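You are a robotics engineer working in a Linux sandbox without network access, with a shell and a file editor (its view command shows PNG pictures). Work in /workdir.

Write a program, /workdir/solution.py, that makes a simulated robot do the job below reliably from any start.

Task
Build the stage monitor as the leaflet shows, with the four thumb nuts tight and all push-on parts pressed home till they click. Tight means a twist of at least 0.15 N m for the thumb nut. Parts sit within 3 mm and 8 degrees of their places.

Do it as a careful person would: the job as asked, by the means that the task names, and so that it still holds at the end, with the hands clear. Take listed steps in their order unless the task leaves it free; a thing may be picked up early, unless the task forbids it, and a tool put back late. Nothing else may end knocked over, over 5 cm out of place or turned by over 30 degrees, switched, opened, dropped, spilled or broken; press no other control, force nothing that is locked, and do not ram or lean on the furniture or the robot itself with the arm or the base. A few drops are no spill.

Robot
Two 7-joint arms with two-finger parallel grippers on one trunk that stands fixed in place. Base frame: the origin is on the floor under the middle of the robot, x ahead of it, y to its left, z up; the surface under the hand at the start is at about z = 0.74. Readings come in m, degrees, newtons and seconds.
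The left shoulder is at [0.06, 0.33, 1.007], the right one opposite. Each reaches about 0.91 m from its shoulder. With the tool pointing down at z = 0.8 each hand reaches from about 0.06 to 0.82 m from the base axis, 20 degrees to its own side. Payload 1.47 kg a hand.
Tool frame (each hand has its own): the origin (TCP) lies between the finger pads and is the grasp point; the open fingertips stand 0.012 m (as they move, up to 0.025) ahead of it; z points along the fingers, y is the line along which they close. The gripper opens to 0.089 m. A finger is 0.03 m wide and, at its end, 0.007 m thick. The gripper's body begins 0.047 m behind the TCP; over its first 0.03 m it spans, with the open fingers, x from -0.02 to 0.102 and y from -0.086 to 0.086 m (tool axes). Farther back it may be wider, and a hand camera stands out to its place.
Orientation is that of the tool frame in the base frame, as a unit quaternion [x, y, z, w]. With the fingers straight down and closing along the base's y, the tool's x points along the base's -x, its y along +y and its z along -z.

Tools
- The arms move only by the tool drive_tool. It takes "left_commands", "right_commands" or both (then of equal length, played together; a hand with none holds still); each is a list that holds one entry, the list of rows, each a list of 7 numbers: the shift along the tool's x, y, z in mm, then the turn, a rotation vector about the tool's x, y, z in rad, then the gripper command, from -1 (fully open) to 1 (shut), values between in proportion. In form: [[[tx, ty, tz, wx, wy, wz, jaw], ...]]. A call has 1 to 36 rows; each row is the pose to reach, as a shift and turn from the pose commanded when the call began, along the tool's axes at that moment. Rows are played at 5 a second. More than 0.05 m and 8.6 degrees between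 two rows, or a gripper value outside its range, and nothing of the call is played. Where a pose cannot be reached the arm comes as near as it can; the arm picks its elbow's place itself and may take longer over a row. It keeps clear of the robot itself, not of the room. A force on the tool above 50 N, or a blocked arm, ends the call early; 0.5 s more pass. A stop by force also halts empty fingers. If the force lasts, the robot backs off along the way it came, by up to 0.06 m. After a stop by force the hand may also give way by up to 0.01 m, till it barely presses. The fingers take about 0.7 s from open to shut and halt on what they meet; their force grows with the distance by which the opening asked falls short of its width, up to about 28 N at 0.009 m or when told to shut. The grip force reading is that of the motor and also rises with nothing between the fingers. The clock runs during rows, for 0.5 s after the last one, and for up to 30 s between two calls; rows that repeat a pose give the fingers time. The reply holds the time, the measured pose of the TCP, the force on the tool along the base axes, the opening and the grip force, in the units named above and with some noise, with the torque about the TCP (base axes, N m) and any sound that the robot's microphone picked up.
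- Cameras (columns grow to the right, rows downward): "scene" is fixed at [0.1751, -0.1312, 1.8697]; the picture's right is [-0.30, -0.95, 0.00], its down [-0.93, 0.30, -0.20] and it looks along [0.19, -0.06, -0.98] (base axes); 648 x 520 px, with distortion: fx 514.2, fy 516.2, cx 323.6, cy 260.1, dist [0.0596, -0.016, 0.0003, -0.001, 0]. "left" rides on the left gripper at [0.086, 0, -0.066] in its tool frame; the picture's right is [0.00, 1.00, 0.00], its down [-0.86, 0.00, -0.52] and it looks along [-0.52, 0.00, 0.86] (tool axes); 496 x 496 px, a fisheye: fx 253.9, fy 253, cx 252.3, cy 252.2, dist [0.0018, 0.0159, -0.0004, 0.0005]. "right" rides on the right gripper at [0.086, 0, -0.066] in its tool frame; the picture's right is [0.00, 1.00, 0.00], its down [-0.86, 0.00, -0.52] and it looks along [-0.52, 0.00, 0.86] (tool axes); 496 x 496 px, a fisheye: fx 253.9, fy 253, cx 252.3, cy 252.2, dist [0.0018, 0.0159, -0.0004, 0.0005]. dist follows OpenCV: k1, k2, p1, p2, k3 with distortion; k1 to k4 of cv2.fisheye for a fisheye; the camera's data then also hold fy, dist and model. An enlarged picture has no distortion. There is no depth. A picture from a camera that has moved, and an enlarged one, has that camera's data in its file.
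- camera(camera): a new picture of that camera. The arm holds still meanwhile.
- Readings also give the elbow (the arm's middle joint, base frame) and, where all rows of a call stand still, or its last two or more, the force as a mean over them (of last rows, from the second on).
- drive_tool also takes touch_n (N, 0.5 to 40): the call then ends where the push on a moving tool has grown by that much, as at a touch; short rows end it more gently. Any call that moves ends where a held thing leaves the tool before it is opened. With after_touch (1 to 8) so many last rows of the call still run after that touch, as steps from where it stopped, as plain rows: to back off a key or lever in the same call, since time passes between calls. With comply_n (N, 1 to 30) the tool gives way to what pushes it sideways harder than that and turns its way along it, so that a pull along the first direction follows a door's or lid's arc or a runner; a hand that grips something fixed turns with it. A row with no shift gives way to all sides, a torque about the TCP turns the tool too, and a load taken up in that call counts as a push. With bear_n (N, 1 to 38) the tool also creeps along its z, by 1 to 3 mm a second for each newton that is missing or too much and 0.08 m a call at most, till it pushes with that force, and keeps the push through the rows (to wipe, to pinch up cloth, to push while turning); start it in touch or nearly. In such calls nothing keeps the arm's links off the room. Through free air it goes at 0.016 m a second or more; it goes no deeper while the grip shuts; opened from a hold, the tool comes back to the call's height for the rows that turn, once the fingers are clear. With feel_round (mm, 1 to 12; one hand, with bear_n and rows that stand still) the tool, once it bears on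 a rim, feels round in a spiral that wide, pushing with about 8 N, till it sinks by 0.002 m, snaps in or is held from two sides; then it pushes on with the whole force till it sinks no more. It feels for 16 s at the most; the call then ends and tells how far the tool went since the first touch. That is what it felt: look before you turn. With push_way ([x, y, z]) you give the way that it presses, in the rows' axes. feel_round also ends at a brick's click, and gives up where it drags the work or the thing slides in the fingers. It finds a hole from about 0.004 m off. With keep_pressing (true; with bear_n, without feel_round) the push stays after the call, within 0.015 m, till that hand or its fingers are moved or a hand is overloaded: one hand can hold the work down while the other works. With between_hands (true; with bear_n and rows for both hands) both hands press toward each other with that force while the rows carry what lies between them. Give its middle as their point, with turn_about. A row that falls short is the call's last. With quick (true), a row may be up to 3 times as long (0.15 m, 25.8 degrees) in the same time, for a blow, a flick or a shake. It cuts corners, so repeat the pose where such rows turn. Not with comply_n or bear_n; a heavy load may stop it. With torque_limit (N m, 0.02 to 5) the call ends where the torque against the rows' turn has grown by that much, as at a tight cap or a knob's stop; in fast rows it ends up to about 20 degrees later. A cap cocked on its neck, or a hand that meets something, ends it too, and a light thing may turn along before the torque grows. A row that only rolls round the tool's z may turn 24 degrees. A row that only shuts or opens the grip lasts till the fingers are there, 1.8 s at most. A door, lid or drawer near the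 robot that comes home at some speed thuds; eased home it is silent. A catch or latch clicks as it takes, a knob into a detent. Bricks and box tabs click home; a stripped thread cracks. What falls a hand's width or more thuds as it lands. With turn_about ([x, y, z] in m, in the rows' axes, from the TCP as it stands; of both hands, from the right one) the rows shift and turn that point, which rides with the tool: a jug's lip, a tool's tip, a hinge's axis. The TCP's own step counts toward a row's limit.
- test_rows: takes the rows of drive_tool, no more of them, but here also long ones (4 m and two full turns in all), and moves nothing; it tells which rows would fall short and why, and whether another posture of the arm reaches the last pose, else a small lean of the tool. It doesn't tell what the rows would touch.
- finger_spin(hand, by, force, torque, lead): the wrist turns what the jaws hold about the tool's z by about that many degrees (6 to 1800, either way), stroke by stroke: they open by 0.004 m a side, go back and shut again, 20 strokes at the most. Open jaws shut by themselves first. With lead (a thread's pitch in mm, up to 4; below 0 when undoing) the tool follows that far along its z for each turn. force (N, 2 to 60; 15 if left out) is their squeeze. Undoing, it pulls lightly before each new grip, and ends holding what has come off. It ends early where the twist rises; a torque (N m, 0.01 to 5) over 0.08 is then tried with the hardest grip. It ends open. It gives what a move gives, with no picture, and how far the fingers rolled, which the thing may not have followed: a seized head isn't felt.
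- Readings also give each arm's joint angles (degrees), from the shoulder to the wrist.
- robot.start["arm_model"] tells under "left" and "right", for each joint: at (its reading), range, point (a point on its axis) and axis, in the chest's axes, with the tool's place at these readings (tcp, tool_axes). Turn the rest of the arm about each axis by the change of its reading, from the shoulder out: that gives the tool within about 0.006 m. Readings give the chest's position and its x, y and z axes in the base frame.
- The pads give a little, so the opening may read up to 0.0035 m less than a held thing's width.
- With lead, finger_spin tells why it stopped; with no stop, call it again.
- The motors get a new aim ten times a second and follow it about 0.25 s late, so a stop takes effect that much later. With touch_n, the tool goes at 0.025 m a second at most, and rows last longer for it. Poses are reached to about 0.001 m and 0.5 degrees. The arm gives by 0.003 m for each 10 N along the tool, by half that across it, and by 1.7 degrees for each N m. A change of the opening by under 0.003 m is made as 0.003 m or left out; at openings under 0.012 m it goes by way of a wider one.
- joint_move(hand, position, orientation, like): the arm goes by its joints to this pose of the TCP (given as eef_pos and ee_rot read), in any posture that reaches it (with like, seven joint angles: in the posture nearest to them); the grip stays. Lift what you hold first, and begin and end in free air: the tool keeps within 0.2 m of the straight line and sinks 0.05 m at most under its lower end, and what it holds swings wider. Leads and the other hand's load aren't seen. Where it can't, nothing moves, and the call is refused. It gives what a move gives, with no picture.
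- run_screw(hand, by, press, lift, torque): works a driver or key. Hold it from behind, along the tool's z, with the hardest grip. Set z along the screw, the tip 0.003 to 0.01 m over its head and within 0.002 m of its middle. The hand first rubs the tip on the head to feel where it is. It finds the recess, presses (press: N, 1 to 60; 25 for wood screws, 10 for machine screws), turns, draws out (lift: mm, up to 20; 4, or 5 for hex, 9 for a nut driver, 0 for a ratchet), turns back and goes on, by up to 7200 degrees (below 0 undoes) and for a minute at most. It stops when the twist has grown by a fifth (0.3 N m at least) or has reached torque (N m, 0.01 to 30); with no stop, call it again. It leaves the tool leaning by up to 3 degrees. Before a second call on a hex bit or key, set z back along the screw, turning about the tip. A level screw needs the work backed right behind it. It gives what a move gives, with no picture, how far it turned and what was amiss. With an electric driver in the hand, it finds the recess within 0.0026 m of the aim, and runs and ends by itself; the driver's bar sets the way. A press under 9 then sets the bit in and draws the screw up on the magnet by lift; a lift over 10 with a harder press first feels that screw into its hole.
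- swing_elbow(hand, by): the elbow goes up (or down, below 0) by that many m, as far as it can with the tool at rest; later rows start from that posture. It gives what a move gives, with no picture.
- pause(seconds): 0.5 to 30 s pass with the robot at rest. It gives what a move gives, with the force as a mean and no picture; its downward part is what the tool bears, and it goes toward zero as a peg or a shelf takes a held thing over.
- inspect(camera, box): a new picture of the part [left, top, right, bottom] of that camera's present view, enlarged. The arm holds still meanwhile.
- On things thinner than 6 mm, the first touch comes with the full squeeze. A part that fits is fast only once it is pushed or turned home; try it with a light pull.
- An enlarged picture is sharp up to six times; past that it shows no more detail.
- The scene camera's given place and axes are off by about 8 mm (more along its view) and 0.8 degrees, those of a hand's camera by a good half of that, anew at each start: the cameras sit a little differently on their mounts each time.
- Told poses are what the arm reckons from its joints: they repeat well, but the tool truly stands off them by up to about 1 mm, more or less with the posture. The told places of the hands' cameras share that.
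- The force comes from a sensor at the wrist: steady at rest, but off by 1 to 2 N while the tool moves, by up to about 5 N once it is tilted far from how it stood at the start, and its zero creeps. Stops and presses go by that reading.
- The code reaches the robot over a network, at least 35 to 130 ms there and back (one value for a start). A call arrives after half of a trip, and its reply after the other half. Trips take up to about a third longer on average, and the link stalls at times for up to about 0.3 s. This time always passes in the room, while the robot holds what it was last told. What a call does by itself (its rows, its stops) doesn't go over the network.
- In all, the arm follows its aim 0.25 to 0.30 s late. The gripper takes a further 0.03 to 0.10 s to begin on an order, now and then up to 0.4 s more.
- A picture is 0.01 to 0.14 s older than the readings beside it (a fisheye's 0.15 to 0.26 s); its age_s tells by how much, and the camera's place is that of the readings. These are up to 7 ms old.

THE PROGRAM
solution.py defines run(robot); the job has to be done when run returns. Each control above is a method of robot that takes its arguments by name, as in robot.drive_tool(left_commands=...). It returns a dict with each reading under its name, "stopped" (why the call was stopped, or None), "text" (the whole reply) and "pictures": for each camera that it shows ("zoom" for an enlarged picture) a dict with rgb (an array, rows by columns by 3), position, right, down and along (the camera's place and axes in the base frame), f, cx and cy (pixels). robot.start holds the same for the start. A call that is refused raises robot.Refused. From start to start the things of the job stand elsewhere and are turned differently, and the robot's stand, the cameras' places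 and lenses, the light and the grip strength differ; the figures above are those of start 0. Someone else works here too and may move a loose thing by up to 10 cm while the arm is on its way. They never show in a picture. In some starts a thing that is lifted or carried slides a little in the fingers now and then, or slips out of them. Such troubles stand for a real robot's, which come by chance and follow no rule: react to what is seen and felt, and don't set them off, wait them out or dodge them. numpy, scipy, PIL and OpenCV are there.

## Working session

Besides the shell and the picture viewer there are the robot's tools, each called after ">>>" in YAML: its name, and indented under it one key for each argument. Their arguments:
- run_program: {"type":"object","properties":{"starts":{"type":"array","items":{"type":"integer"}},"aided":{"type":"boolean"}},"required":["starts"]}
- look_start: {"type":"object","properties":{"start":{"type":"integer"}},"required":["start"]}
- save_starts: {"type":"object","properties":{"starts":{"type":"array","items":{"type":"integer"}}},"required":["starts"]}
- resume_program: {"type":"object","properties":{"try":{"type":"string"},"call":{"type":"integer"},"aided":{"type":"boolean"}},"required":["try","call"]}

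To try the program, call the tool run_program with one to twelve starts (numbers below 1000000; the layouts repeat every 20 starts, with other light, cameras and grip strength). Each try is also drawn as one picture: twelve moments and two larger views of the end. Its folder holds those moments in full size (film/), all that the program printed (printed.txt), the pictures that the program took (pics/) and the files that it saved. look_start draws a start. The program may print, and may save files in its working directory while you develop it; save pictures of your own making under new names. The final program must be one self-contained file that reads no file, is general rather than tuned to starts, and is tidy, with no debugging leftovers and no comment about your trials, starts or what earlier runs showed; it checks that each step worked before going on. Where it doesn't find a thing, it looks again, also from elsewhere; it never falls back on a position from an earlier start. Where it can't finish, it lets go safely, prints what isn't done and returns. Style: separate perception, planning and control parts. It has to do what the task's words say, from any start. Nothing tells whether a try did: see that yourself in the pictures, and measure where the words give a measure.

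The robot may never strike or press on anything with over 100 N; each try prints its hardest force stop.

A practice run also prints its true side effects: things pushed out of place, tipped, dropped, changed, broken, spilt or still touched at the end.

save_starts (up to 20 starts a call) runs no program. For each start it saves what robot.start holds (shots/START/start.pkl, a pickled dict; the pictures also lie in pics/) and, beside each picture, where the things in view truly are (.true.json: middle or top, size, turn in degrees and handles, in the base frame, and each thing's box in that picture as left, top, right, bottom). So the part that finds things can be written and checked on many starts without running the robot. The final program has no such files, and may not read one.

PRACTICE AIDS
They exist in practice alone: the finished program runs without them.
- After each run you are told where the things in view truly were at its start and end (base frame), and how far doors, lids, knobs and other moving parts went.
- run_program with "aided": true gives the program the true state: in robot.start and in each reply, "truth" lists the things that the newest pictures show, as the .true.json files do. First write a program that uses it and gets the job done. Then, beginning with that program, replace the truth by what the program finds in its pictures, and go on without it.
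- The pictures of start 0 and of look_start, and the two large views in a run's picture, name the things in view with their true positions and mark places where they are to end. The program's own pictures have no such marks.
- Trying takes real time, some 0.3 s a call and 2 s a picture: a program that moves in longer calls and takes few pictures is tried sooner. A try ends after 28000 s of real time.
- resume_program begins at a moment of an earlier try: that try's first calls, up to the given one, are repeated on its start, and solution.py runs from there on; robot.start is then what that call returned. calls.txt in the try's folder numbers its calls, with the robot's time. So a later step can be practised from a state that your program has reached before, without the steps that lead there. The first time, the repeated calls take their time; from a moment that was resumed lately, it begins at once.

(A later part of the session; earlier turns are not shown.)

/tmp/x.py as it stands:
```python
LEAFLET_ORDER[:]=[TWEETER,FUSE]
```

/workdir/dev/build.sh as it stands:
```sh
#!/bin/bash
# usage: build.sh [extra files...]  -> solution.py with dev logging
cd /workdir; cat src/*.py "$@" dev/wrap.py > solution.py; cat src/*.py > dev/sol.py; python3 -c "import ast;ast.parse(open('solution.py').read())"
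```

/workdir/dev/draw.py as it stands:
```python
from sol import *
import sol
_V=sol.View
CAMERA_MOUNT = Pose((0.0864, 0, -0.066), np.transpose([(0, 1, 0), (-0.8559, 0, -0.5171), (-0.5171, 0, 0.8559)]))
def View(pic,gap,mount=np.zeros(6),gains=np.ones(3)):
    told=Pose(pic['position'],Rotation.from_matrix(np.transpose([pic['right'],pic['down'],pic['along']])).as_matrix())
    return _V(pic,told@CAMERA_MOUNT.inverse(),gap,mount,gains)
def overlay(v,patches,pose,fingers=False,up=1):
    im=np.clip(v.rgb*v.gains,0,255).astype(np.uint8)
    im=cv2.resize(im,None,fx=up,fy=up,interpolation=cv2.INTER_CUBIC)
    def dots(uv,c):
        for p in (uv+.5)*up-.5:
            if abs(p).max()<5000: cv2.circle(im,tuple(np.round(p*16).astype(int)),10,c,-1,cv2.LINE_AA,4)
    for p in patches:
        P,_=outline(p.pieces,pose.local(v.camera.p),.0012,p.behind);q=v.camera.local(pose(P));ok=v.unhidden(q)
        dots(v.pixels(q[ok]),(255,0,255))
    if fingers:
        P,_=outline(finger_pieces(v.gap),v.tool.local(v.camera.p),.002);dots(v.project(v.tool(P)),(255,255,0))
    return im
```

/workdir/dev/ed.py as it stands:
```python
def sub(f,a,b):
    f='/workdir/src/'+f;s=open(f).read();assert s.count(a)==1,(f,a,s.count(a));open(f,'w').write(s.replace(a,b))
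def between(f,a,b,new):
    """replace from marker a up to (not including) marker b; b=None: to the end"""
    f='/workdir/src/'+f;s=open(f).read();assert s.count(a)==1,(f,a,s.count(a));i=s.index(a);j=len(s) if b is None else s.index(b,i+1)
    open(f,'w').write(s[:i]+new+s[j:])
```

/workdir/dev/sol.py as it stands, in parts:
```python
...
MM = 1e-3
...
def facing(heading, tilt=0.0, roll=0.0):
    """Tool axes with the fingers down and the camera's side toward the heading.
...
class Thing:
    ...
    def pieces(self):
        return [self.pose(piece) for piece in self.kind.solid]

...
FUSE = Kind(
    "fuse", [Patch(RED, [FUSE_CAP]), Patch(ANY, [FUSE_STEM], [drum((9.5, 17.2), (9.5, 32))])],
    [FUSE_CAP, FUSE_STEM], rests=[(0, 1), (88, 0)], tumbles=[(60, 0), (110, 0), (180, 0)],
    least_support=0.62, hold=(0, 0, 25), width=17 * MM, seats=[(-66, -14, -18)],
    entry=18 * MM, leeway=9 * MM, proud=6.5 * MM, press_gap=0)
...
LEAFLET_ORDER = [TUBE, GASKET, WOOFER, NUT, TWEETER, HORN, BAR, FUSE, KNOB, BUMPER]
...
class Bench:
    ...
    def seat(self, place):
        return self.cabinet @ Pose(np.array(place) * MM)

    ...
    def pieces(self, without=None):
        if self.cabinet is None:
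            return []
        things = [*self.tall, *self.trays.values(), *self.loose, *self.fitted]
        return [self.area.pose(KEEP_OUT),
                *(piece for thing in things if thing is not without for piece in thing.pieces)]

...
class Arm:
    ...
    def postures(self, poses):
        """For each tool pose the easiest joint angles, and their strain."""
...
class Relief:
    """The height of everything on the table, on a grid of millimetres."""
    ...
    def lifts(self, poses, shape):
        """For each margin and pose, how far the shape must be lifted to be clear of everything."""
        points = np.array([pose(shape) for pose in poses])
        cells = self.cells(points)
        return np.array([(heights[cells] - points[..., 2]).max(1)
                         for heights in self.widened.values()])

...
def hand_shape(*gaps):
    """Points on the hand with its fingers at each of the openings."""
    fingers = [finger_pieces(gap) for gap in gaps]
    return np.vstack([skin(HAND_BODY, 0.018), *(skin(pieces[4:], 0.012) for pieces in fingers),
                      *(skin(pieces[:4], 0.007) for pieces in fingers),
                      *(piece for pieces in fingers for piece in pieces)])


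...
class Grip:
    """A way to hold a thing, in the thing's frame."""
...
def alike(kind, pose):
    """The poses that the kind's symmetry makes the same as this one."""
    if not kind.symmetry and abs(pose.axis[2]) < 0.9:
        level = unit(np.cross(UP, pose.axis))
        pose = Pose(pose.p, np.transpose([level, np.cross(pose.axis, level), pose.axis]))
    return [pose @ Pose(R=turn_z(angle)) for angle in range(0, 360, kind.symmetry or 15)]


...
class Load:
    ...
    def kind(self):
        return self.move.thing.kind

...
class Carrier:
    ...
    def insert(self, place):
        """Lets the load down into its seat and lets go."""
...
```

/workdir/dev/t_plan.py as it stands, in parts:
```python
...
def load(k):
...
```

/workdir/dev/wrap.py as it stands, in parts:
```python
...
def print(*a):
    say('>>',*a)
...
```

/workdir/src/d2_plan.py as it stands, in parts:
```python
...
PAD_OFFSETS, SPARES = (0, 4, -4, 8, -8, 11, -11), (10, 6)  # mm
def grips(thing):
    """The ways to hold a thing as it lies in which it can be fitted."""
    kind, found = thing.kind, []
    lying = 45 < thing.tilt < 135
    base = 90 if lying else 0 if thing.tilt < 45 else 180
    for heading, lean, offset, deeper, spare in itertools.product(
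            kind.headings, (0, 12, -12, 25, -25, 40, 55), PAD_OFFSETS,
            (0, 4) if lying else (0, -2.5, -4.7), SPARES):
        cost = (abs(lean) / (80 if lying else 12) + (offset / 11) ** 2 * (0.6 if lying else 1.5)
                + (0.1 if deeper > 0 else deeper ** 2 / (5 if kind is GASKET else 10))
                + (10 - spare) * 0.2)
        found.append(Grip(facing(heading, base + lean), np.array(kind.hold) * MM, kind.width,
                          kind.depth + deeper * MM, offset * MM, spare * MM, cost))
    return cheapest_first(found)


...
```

```bash
cd /workdir/dev; cat > /tmp/t.py <<'E'
import sys;sys.path.insert(0,'/workdir/dev')
from t_plan import *
for k in (0,3,8):
    b,P=load(k);b.built=[(K,s) for K in LEAFLET_ORDER[:7] for s in K.seats];b.loose=[]
    rel=Relief(b.pieces());seat=b.seat(FUSE.seats[0]);print(k,b.cabinet.p,P.arms['right'].limits.T)
    for lean,off in ((-12,-4),(-12,-8),(-25,-4),(0,-8),(-25,0)):
        g=Grip(facing(0,90+lean),np.array(FUSE.hold)*MM,FUSE.width,FUSE.depth,off*MM)
        tools=[p@g.tool for p in alike(FUSE,seat)];L=rel.lifts(tools,hand_shape(g.width,g.gap))*1e3
        for side in('right','left'):
          q,s=P.arms[side].postures(tools)
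          for i,t in enumerate(tools):
            if L[0,i]<9 and np.isfinite(s[i]): print(side[0],lean,off,'h%.0f'%t.heading,L[:,i],'%.1f'%s[i],np.round(q[i]))
E
python3 /tmp/t.py
```

```text
0 [ 0.44 -0.21  0.84] [[-175. -116. -175.   -3. -175.  -95. -175.]
 [ 175.  118.  175.  181.  175.  178.  175.]]
r -12 -4 h60 [ 7.32  7.36 17.96 28.07] 2.7 [ -28.    1.    0.  168.   90.   78. -168.]
r -12 -4 h-30 [ 8.52 17.33 17.33 25.72] 2.3 [ 67.   6.   0. 161. -80.  80. 166.]
r -12 -4 h-15 [ 4.7   4.7   4.7  24.86] 3.0 [ 65.  -3.   0. 172. -97.  76. 169.]
l -12 -4 h-0 [ 4.7   4.7   4.7  10.19] 0.0 [ 82.  42.   0. 100. -89.  76. 141.]
l -12 -4 h15 [4.7 4.7 4.7 4.7] 0.0 [ 84.  53.   0.  81. -75.  88. 135.]
l -12 -4 h30 [4.7 4.7 4.7 4.7] 1.0 [ 84.  69.   0.  52. -67. 103. 127.]
l -12 -4 h-30 [ 8.52 17.33 17.33 25.72] 0.7 [  50.   31.   25.  124. -132.   67.  151.]
l -12 -4 h-15 [ 4.7   4.7   4.7  24.86] 0.1 [  79.   34.    0.  114. -106.   66.  149.]
r -12 -8 h60 [ 3.41  3.41 14.05 24.16] 2.5 [ -28.   -1.    0.  168.   90.   78. -167.]
r -12 -8 h-15 [ 0.78  0.78  4.61 20.94] 2.7 [ 65.  -4.   0. 173. -97.  76. 168.]
l -12 -8 h-0 [0.78 0.78 0.78 6.27] 0.0 [ 82.  42.   0. 100. -89.  76. 141.]
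l -12 -8 h15 [0.78 0.78 0.78 0.78] 0.0 [ 84.  52.   0.  82. -75.  88. 135.]
l -12 -8 h30 [0.78 0.78 0.78 0.78] 0.9 [ 84.  68.   0.  53. -67. 103. 127.]
l -12 -8 h-15 [ 0.78  0.78  4.61 20.94] 0.1 [  79.   34.    0.  114. -106.   66.  148.]
r -25 -4 h60 [4.87 4.87 4.87 4.87] 2.0 [ -17.  -16.    0.  171.   90.   62. -153.]
r -25 -4 h75 [ 4.87 11.11 11.11 11.11] 0.4 [ -21.   -5.    0.  160.   74.   70. -154.]
r -25 -4 h90 [ 6.57  6.57  6.57 13.  ] 0.4 [ -20.    4.    0.  149.   61.   76. -154.]
r -25 -4 h135 [ 8.08 17.44 17.44 26.81] 0.7 [ -31.   28.   25.  117.   27.   91. -151.]
r -25 -4 h-30 [ 8.02 16.18 16.18 24.99] 0.9 [ 59.  -9.   0. 164. -80.  67. 153.]
r -25 -4 h-15 [ 4.87  4.87  8.02 24.99] 2.8 [ 53. -20.   0. 175. -99.  58. 152.]
l -25 -4 h-0 [ 4.87  4.87  4.87 11.4 ] 0.0 [ 79.  36.   0. 102. -80.  64. 133.]
l -25 -4 h15 [4.87 4.87 4.87 4.87] 0.0 [ 81.  46.   0.  85. -67.  78. 130.]
l -25 -4 h30 [4.87 4.87 4.87 4.87] 0.4 [ 81.  59.   0.  61. -58.  94. 126.]
l -25 -4 h-30 [ 8.02 16.18 16.18 24.99] 0.0 [  70.   24.    0.  120. -119.   41.  146.]
l -25 -4 h-15 [ 4.87  4.87  8.02 24.99] 0.0 [ 75.  29.   0. 113. -97.  52. 138.]
r 0 -8 h-30 [ 7.  14.2 14.2 29.4] 4.2 [125.  30. -50. 157. -68.  69. 170.]
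l 0 -8 h-0 [-0.  -0.  -0.  20.2] 0.0 [ 85.  49.   0.  98. -95.  87. 147.]
l 0 -8 h15 [1. 1. 1. 1.] 0.0 [ 86.  60.   0.  77. -82.  97. 138.]
l 0 -8 h30 [7. 7. 7. 7.] 1.8 [ 85.  79.   0.  43. -76. 111. 124.]
l 0 -8 h-30 [ 7.  14.2 14.2 29.4] 1.1 [  52.   38.   25.  125. -139.   85.  156.]
l 0 -8 h-15 [ 1.   1.   1.  20.2] 0.5 [  82.   41.    0.  113. -111.   80.  155.]
r -25 0 h60 [8.5 8.5 8.5 8.5] 1.9 [ -18.  -14.    0.  171.   90.   62. -154.]
r -25 0 h-30 [ 8.5  15.72 19.8  28.62] 0.9 [ 59.  -8.   0. 164. -80.  67. 154.]
r -25 0 h-15 [ 8.5   8.5   8.5  15.72] 2.8 [ 53. -19.   0. 175. -99.  59. 153.]
l -25 0 h-0 [ 8.5   8.5   8.5  12.31] 0.0 [ 79.  37.   0. 102. -80.  65. 134.]
l -25 0 h15 [8.5 8.5 8.5 8.5] 0.0 [ 81.  46.   0.  85. -67.  78. 130.]
l -25 0 h30 [8.5 8.5 8.5 8.5] 0.5 [ 82.  60.   0.  61. -58.  94. 127.]
l -25 0 h-30 [ 8.5  15.72 19.8  28.62] 0.0 [  70.   25.    0.  120. -119.   42.  146.]
l -25 0 h-15 [ 8.5   8.5   8.5  15.72] 0.0 [ 75.  29.   0. 113. -97.  52. 138.]
3 [ 0.49 -0.2   0.84] [[-175. -116. -175.   -3. -175.  -95. -175.]
 [ 175.  118.  175.  181.  175.  178.  175.]]
r -12 -4 h46 [5.46 7.32 7.32 7.36] 3.0 [ -17.   -1.    0.  170.  115.   73. -170.]
r -12 -4 h61 [ 7.32  7.36 17.96 28.07] 2.1 [ -22.    7.    0.  159.   94.   77. -166.]
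r -12 -4 h-29 [ 4.7  17.33 17.33 24.86] 2.0 [ 57.   8.   0. 157. -91.  77. 165.]
r -12 -4 h-14 [ 4.7   4.7   4.7  24.86] 2.9 [  52.    1.    0.  168. -111.   74.  169.]
l -12 -4 h1 [ 4.7   4.7   4.7  10.19] 0.0 [ 77.  44.   0.  97. -92.  73. 140.]
l -12 -4 h16 [4.7 4.7 4.7 4.7] 0.0 [ 79.  55.   0.  78. -78.  85. 133.]
l -12 -4 h31 [4.7 4.7 4.7 4.7] 1.5 [ 80.  73.   0.  46. -69. 101. 123.]
l -12 -4 h-29 [ 4.7  17.33 17.33 24.86] 0.7 [  45.   33.   25.  120. -137.   64.  150.]
l -12 -4 h-14 [ 4.7   4.7   4.7  24.86] 0.0 [  73.   36.    0.  110. -110.   63.  148.]
r -12 -8 h46 [3.08 3.41 3.41 3.44] 2.8 [ -16.   -2.    0.  170.  115.   73. -169.]
r -12 -8 h61 [ 3.41  3.44 14.05 24.16] 2.0 [ -22.    6.    0.  159.   94.   77. -165.]
r -12 -8 h-29 [ 4.61 13.41 13.41 21.81] 1.8 [ 56.   7.   0. 157. -91.  77. 164.]
r -12 -8 h-14 [ 0.78  0.78  0.78 20.94] 2.6 [  52.   -1.    0.  168. -111.   73.  168.]
l -12 -8 h1 [0.78 0.78 0.78 6.27] 0.0 [ 77.  43.   0.  97. -92.  73. 140.]
l -12 -8 h16 [0.78 0.78 0.78 0.78] 0.0 [ 79.  54.   0.  78. -78.  85. 133.]
l -12 -8 h31 [0.78 0.78 0.78 0.78] 1.4 [ 80.  72.   0.  46. -69. 101. 123.]
l -12 -8 h-29 [ 4.61 13.41 13.41 21.81] 0.7 [  45.   33.   25.  120. -137.   63.  150.]
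l -12 -8 h-14 [ 0.78  0.78  0.78 20.94] 0.0 [  73.   36.    0.  110. -110.   63.  148.]
r -25 -4 h1 [ 4.87  4.87  4.87 11.4 ] 2.3 [  29.  -19.    0.  173. -141.   43.  162.]
r -25 -4 h31 [4.87 4.87 4.87 4.87] 2.4 [   7.  -20.    0.  173.  147.   41. -164.]
r -25 -4 h46 [4.87 4.87 4.87 4.87] 1.6 [  -5.  -14.    0.  169.  116.   51. -155.]
r -25 -4 h61 [4.87 4.87 4.87 4.87] 0.5 [ -14.   -6.    0.  161.   93.   61. -153.]
r -25 -4 h76 [ 4.87 11.11 11.11 11.11] 0.2 [ -17.    3.    0.  151.   76.   69. -152.]
r -25 -4 h91 [ 6.57  6.57  6.57 13.  ] 0.2 [ -17.   11.    0.  139.   62.   77. -151.]
r -25 -4 h136 [ 8.08 17.44 17.44 26.81] 0.5 [  -7.   33.    0.  103.   34.  101. -155.]
r -25 -4 h-29 [ 8.02 16.18 16.18 24.99] 0.3 [ 49.  -4.   0. 159. -90.  62. 152.]
r -25 -4 h-14 [ 4.87  4.87  4.87 16.18] 1.4 [  41.  -13.    0.  168. -111.   53.  154.]
l -25 -4 h1 [ 4.87  4.87  4.87 11.4 ] 0.0 [ 74.  38.   0.  98. -83.  62. 131.]
l -25 -4 h16 [4.87 4.87 4.87 4.87] 0.0 [ 76.  48.   0.  81. -69.  76. 127.]
l -25 -4 h31 [4.87 4.87 4.87 4.87] 0.8 [ 77.  63.   0.  55. -60.  93. 123.]
l -25 -4 h-29 [ 8.02 16.18 16.18 24.99] 0.0 [  64.   27.    0.  115. -123.   38.  145.]
l -25 -4 h-14 [ 4.87  4.87  4.87 16.18] 0.0 [  69.   31.    0.  109. -100.   49.  137.]
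r 0 -8 h1 [-0. -0. -0.  1.] 3.4 [ 110.   24.  -50.  172. -121.   78. -164.]
r 0 -8 h31 [7. 7. 7. 7.] 3.6 [-42.  15.  25. 175. 132.  91. 170.]
l 0 -8 h1 [-0. -0. -0.  1.] 0.0 [ 79.  50.   0.  95. -98.  84. 146.]
l 0 -8 h16 [1. 1. 1. 1.] 0.0 [ 81.  62.   0.  74. -85.  95. 136.]
l 0 -8 h31 [7. 7. 7. 7.] 2.8 [ 81.  85.   0.  32. -80. 109. 119.]
l 0 -8 h-29 [ 7.  14.2 14.2 29.4] 1.0 [  46.   40.   25.  122. -144.   82.  155.]
l 0 -8 h-14 [ 1.   1.   1.  20.2] 0.5 [  76.   42.    0.  110. -115.   77.  155.]
r -25 0 h1 [ 8.5   8.5   8.5  12.31] 2.4 [  29.  -18.    0.  173. -141.   44.  163.]
r -25 0 h31 [8.5 8.5 8.5 8.5] 2.5 [   7.  -19.    0.  173.  147.   42. -165.]
r -25 0 h46 [8.5 8.5 8.5 8.5] 1.7 [  -6.  -13.    0.  169.  116.   52. -156.]
r -25 0 h61 [8.5 8.5 8.5 8.5] 0.5 [ -14.   -5.    0.  161.   93.   61. -153.]
r -25 0 h-29 [ 8.5  15.72 19.8  28.62] 0.3 [ 49.  -3.   0. 159. -90.  63. 153.]
r -25 0 h-14 [ 8.5   8.5   8.5  15.72] 1.5 [  42.  -12.    0.  168. -111.   54.  155.]
l -25 0 h1 [ 8.5   8.5   8.5  12.31] 0.0 [ 74.  39.   0.  98. -83.  62. 132.]
l -25 0 h16 [8.5 8.5 8.5 8.5] 0.0 [ 76.  49.   0.  81. -69.  76. 128.]
l -25 0 h31 [8.5 8.5 8.5 8.5] 0.8 [ 77.  64.   0.  54. -60.  93. 123.]
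l -25 0 h-29 [ 8.5  15.72 19.8  28.62] 0.0 [  64.   28.    0.  115. -123.   38.  146.]
l -25 0 h-14 [ 8.5   8.5   8.5  15.72] 0.0 [  70.   32.    0.  109. -100.   49.  137.]
8 [ 0.44 -0.15  0.84] [[-175. -116. -175.   -3. -175.  -95. -175.]
 [ 175.  118.  175.  181.  175.  178.  175.]]
r -12 -4 h-0 [ 4.7   4.7   4.7  10.19] 3.6 [  90.   -5.  -25.  175. -112.   76.  170.]
r -12 -4 h60 [ 7.32  7.36 17.96 28.07] 3.0 [ -13.   -2.    0.  171.  104.   75. -169.]
r -12 -4 h-15 [ 4.7   4.7   4.7  24.86] 2.4 [ 71.   4.   0. 164. -91.  77. 167.]
l -12 -4 h-0 [ 4.7   4.7   4.7  10.19] 0.0 [ 82.  35.   0. 113. -91.  75. 147.]
l -12 -4 h15 [4.7 4.7 4.7 4.7] 0.0 [ 83.  44.   0.  97. -76.  86. 141.]
l -12 -4 h30 [4.7 4.7 4.7 4.7] 0.0 [ 83.  56.   0.  76. -66.  98. 136.]
l -12 -4 h45 [6.99 7.32 7.32 7.36] 1.9 [ 82.  75.   0.  41. -61. 115. 127.]
l -12 -4 h-15 [ 4.7   4.7   4.7  24.86] 0.4 [  78.   28.    0.  125. -109.   67.  154.]
r -12 -8 h-0 [0.78 0.78 0.78 6.27] 2.9 [  65.   -6.    0.  175. -112.   73.  169.]
r -12 -8 h60 [ 3.41  3.44 14.05 24.16] 2.7 [ -13.   -3.    0.  172.  105.   75. -168.]
r -12 -8 h-30 [ 4.61 13.41 13.41 20.94] 1.6 [ 71.  11.   0. 152. -75.  82. 163.]
r -12 -8 h-15 [ 0.78  0.78  0.78 20.94] 2.2 [ 71.   3.   0. 164. -91.  77. 166.]
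l -12 -8 h-0 [0.78 0.78 0.78 6.27] 0.0 [ 82.  34.   0. 113. -91.  75. 146.]
l -12 -8 h15 [0.78 0.78 0.78 0.78] 0.0 [ 83.  44.   0.  97. -76.  86. 141.]
l -12 -8 h30 [0.78 0.78 0.78 0.78] 0.0 [ 83.  55.   0.  76. -66.  98. 135.]
l -12 -8 h45 [3.08 3.41 3.41 3.44] 1.8 [ 82.  74.   0.  42. -61. 115. 127.]
l -12 -8 h-30 [ 4.61 13.41 13.41 20.94] 1.1 [  47.   24.   25.  134. -135.   67.  156.]
l -12 -8 h-15 [ 0.78  0.78  0.78 20.94] 0.3 [  78.   27.    0.  125. -109.   67.  153.]
r -25 -4 h-0 [ 4.87  4.87  4.87 11.4 ] 2.8 [  52.  -21.    0.  175. -114.   51.  154.]
r -25 -4 h60 [4.87 4.87 4.87 4.87] 2.3 [  -1.  -18.    0.  173.  106.   55. -153.]
r -25 -4 h75 [ 4.87 11.11 11.11 11.11] 0.7 [  -8.   -8.    0.  163.   85.   65. -153.]
r -25 -4 h90 [ 6.57  6.57  6.57 13.  ] 0.3 [ -10.    2.    0.  152.   70.   72. -153.]
r -25 -4 h135 [ 8.08 17.44 17.44 26.81] 0.5 [  -1.   25.    0.  118.   39.   93. -155.]
r -25 -4 h-30 [ 8.02 16.18 16.18 24.99] 0.3 [ 65.  -1.   0. 156. -74.  70. 153.]
r -25 -4 h-15 [ 4.87  4.87  8.02 24.99] 1.1 [ 62. -11.   0. 166. -91.  62. 153.]
l -25 -4 h-0 [ 4.87  4.87  4.87 11.4 ] 0.0 [ 78.  29.   0. 114. -84.  63. 138.]
l -25 -4 h15 [4.87 4.87 4.87 4.87] 0.0 [ 80.  37.   0. 100. -69.  75. 135.]
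l -25 -4 h30 [4.87 4.87 4.87 4.87] 0.0 [ 80.  47.   0.  82. -59.  88. 133.]
l -25 -4 h45 [4.87 4.87 4.87 4.87] 0.7 [ 79.  62.   0.  56. -51. 104. 131.]
l -25 -4 h-30 [ 8.02 16.18 16.18 24.99] 0.2 [  67.   18.    0.  130. -125.   42.  151.]
l -25 -4 h-15 [ 4.87  4.87  8.02 24.99] 0.0 [  73.   22.    0.  124. -102.   52.  143.]
l 0 -8 h-0 [-0. -0. -0.  1.] 0.3 [ 84.  42.   0. 110. -95.  87. 152.]
l 0 -8 h15 [1. 1. 1. 1.] 0.0 [ 85.  51.   0.  93. -82.  96. 145.]
l 0 -8 h30 [7. 7. 7. 7.] 0.1 [ 85.  64.   0.  70. -73. 107. 136.]
l 0 -8 h-15 [ 1.   1.   1.  20.2] 1.1 [  57.   38.   25.  125. -121.   93.  155.]
r -25 0 h-0 [ 8.5   8.5   8.5  12.31] 2.8 [  53.  -20.    0.  175. -114.   52.  155.]
r -25 0 h60 [8.5 8.5 8.5 8.5] 2.3 [  -2.  -17.    0.  172.  106.   56. -154.]
r -25 0 h-30 [ 8.5  19.8  19.8  28.62] 0.4 [ 65.  -0.   0. 155. -74.  70. 154.]
r -25 0 h-15 [ 8.5   8.5   8.5  15.72] 1.1 [ 62. -10.   0. 166. -91.  62. 154.]
l -25 0 h-0 [ 8.5   8.5   8.5  12.31] 0.0 [ 78.  29.   0. 114. -84.  63. 139.]
l -25 0 h15 [8.5 8.5 8.5 8.5] 0.0 [ 80.  37.   0. 100. -69.  75. 135.]
l -25 0 h30 [8.5 8.5 8.5 8.5] 0.0 [ 80.  48.   0.  81. -58.  88. 133.]
l -25 0 h45 [8.5 8.5 8.5 8.5] 0.8 [ 79.  63.   0.  55. -51. 105. 131.]
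l -25 0 h-30 [ 8.5  19.8  19.8  28.62] 0.2 [  68.   18.    0.  130. -125.   42.  151.]
l -25 0 h-15 [ 8.5   8.5   8.5  15.72] 0.0 [  74.   22.    0.  124. -102.   52.  143.]
```

```bash
cd /workdir/dev; cat > /tmp/e.py <<'E'
import sys;sys.path.insert(0,'/workdir/dev')
from ed import *
sub('d2_plan.py','''            kind.headings, (0, 12, -12, 25, -25, 40, 55), PAD_OFFSETS,
            (0, 4) if lying else (0, -2.5, -4.7), SPARES):''','''            kind.headings, (0, 12, -12, 25, -25, 40, 55, *(-18, -40) * lying), PAD_OFFSETS,
            (0, 4, -2) if lying else (0, -2.5, -4.7), SPARES):''')
E
python3 /tmp/e.py; ./build.sh dev/probe.py; time python3 t_plan.py | grep -E "^[0-9]|fuse|tube"
```

```text
multiprocessing.pool.RemoteTraceback: 
"""
Traceback (most recent call last):
  File "/workdir/dev/t_plan.py", line 30, in one
    best=P.to_seat(ts,goal)
  File "/workdir/dev/sol.py", line 1309, in to_seat
    picks = self.picks(thing, grips(thing), relief)
                              ~~~~~^^^^^^^
  File "/workdir/dev/sol.py", line 1185, in grips
    kind.headings, (0, 12, -12, 25, -25, 40, 55, *(-18, -40) * lying), PAD_OFFSETS,
                                                  ~~~~~~~~~~~^~~~~~~
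TypeError: can't multiply sequence by non-int of type 'numpy.bool'
"""

The above exception was the direct cause of the following exception:

Traceback (most recent call last):
  File "/workdir/dev/t_plan.py", line 49, in <module>
    mp.Pool(2).map(one,list(map(int,sys.argv[1:])) or range(20),1)
    ~~~~~~~~~~~~~~^^^^^^^^^^^^^^^^^^^^^^^^^^^^^^^^^^^^^^^^^^^^^^^^
TypeError: can't multiply sequence by non-int of type 'numpy.bool'

real	0m2.660s
user	0m4.871s
sys	0m0.224s
```

```bash
cd /workdir/dev; cat > /tmp/e.py <<'E'
import sys;sys.path.insert(0,'/workdir/dev')
from ed import *
sub('d2_plan.py','''(0, 12, -12, 25, -25, 40, 55, *(-18, -40) * lying), PAD''','''(0, 12, -12, 18, -18, 25, -25, 40, 55), PAD''')
E
python3 /tmp/e.py; ./build.sh dev/probe.py; time python3 t_plan.py | grep -E "^[0-9]|fuse|tube"
```

```text
1 26s
  fuse tilt88 DETOUR(r c3.6(g0.6 p3.0 u0.0) d4.5 o11 gap27 h8/27 t1/2 lift0.0) r c2.4(g0.7 p0.2 u1.2) d2.5 o0 gap27 h27/60 t23/65 lift8.5 17.2s press r 0.0
0 31s
  fuse tilt88 DETOUR(r c4.8(g3.9 p0.9 u0.0) d0.0 o-4 gap42 h-28/-24 t2/15 lift0.0) r c4.2(g1.1 p0.0 u2.7) d2.5 o-11 gap27 h66/60 t10/78 lift1.4 19.7s press r 0.0
2 11s
  fuse tilt87 r c2.9(g0.4 p0.5 u1.5) d4.5 o-4 gap27 h-65/90 t22/65 lift7.4 2.2s press r 0.0
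3 8s
  fuse tilt89 r c3.7(g0.7 p0.3 u1.9) d2.5 o-4 gap27 h157/61 t17/72 lift5.0 1.7s press r 0.0
4 8s
  fuse tilt86 r c4.2(g0.7 p0.6 u2.4) d2.5 o0 gap27 h163/60 t21/65 lift8.5 1.2s press r 0.1
5 11s
  port tube tilt86 r c3.2(g1.0 p1.0 u1.0) d8.5 o11 gap52 h-176/-106 t21/65 lift23.0 1.1s press r 0.0
  fuse tilt87 r c4.3(g0.6 p1.0 u2.4) d2.5 o0 gap27 h60/59 t15/72 lift8.8 1.5s press r 0.0
6 10s
8 6s
  fuse tilt89 r c3.9(g0.6 p0.3 u2.7) d2.5 o0 gap27 h-131/-15 t17/72 lift8.8 1.5s press r 0.0
7 23s
  port tube tilt85 r c3.2(g0.0 p1.4 u1.3) d4.5 o0 gap52 h-93/75 t5/90 lift21.8 2.6s press r 0.0
  fuse tilt89 r c3.5(g0.6 p0.5 u1.9) d2.5 o0 gap27 h-118/60 t17/72 lift8.8 1.1s press r 0.0
10 4s
  fuse tilt88 r c6.4(g0.7 p3.4 u1.6) d2.5 o0 gap27 h179/61 t23/65 lift8.5 0.5s press r 0.0
9 18s
  fuse tilt88 DETOUR(r c7.3(g2.2 p4.4 u0.6) d2.5 o-8 gap23 h-2/27 t56/57 lift0.0) r c2.4(g0.7 p0.2 u1.2) d2.5 o0 gap27 h27/60 t23/65 lift8.5 10.3s press r 0.0
11 7s
13 12s
  fuse tilt88 r c5.7(g1.9 p1.1 u2.4) d2.5 o-11 gap23 h119/45 t10/78 lift0.9 0.3s press r 0.1
12 22s
  fuse tilt88 DETOUR(r c3.8(g3.8 p0.0 u0.0) d0.0 o0 gap42 h57/54 t0/2 lift0.0) r c4.2(g0.7 p0.0 u3.1) d2.5 o-4 gap27 h144/60 t16/72 lift5.0 16.3s press r 0.0
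14 12s
  fuse tilt90 r c6.9(g0.6 p2.3 u3.6) d2.5 o0 gap27 h143/60 t18/72 lift8.8 0.8s press r 0.0
16 10s
  fuse tilt88 r c4.3(g1.1 p0.0 u2.7) d2.5 o-11 gap27 h-31/60 t10/78 lift1.4 1.4s press r 0.0
17 9s
15 31s
  fuse tilt88 DETOUR(r c2.4(g0.9 p1.4 u0.0) d2.5 o8 gap27 h171/-139 t9/10 lift0.0) r c2.9(g0.7 p0.2 u1.4) d2.5 o0 gap27 h-139/60 t23/65 lift8.5 16.7s press r 0.1
19 7s
  fuse tilt89 r c3.0(g0.7 p0.0 u2.0) d2.5 o-4 gap27 h30/60 t17/72 lift5.0 1.5s press r 0.0
18 31s
  fuse tilt88 DETOUR(r c4.4(g3.2 p1.0 u0.0) d3.0 o-11 gap42 h-111/-64 t15/15 lift0.0) r c2.5(g0.7 p0.2 u1.3) d2.5 o0 gap27 h27/60 t23/65 lift8.5 18.3s press r 0.0
real	2m38.943s
user	4m55.974s
sys	0m2.462s
```

```bash
cd /workdir; echo "Builder.TRIES=4" > /tmp/x.py; dev/build.sh dev/probe.py /tmp/x.py
```

```text
(no output)
```

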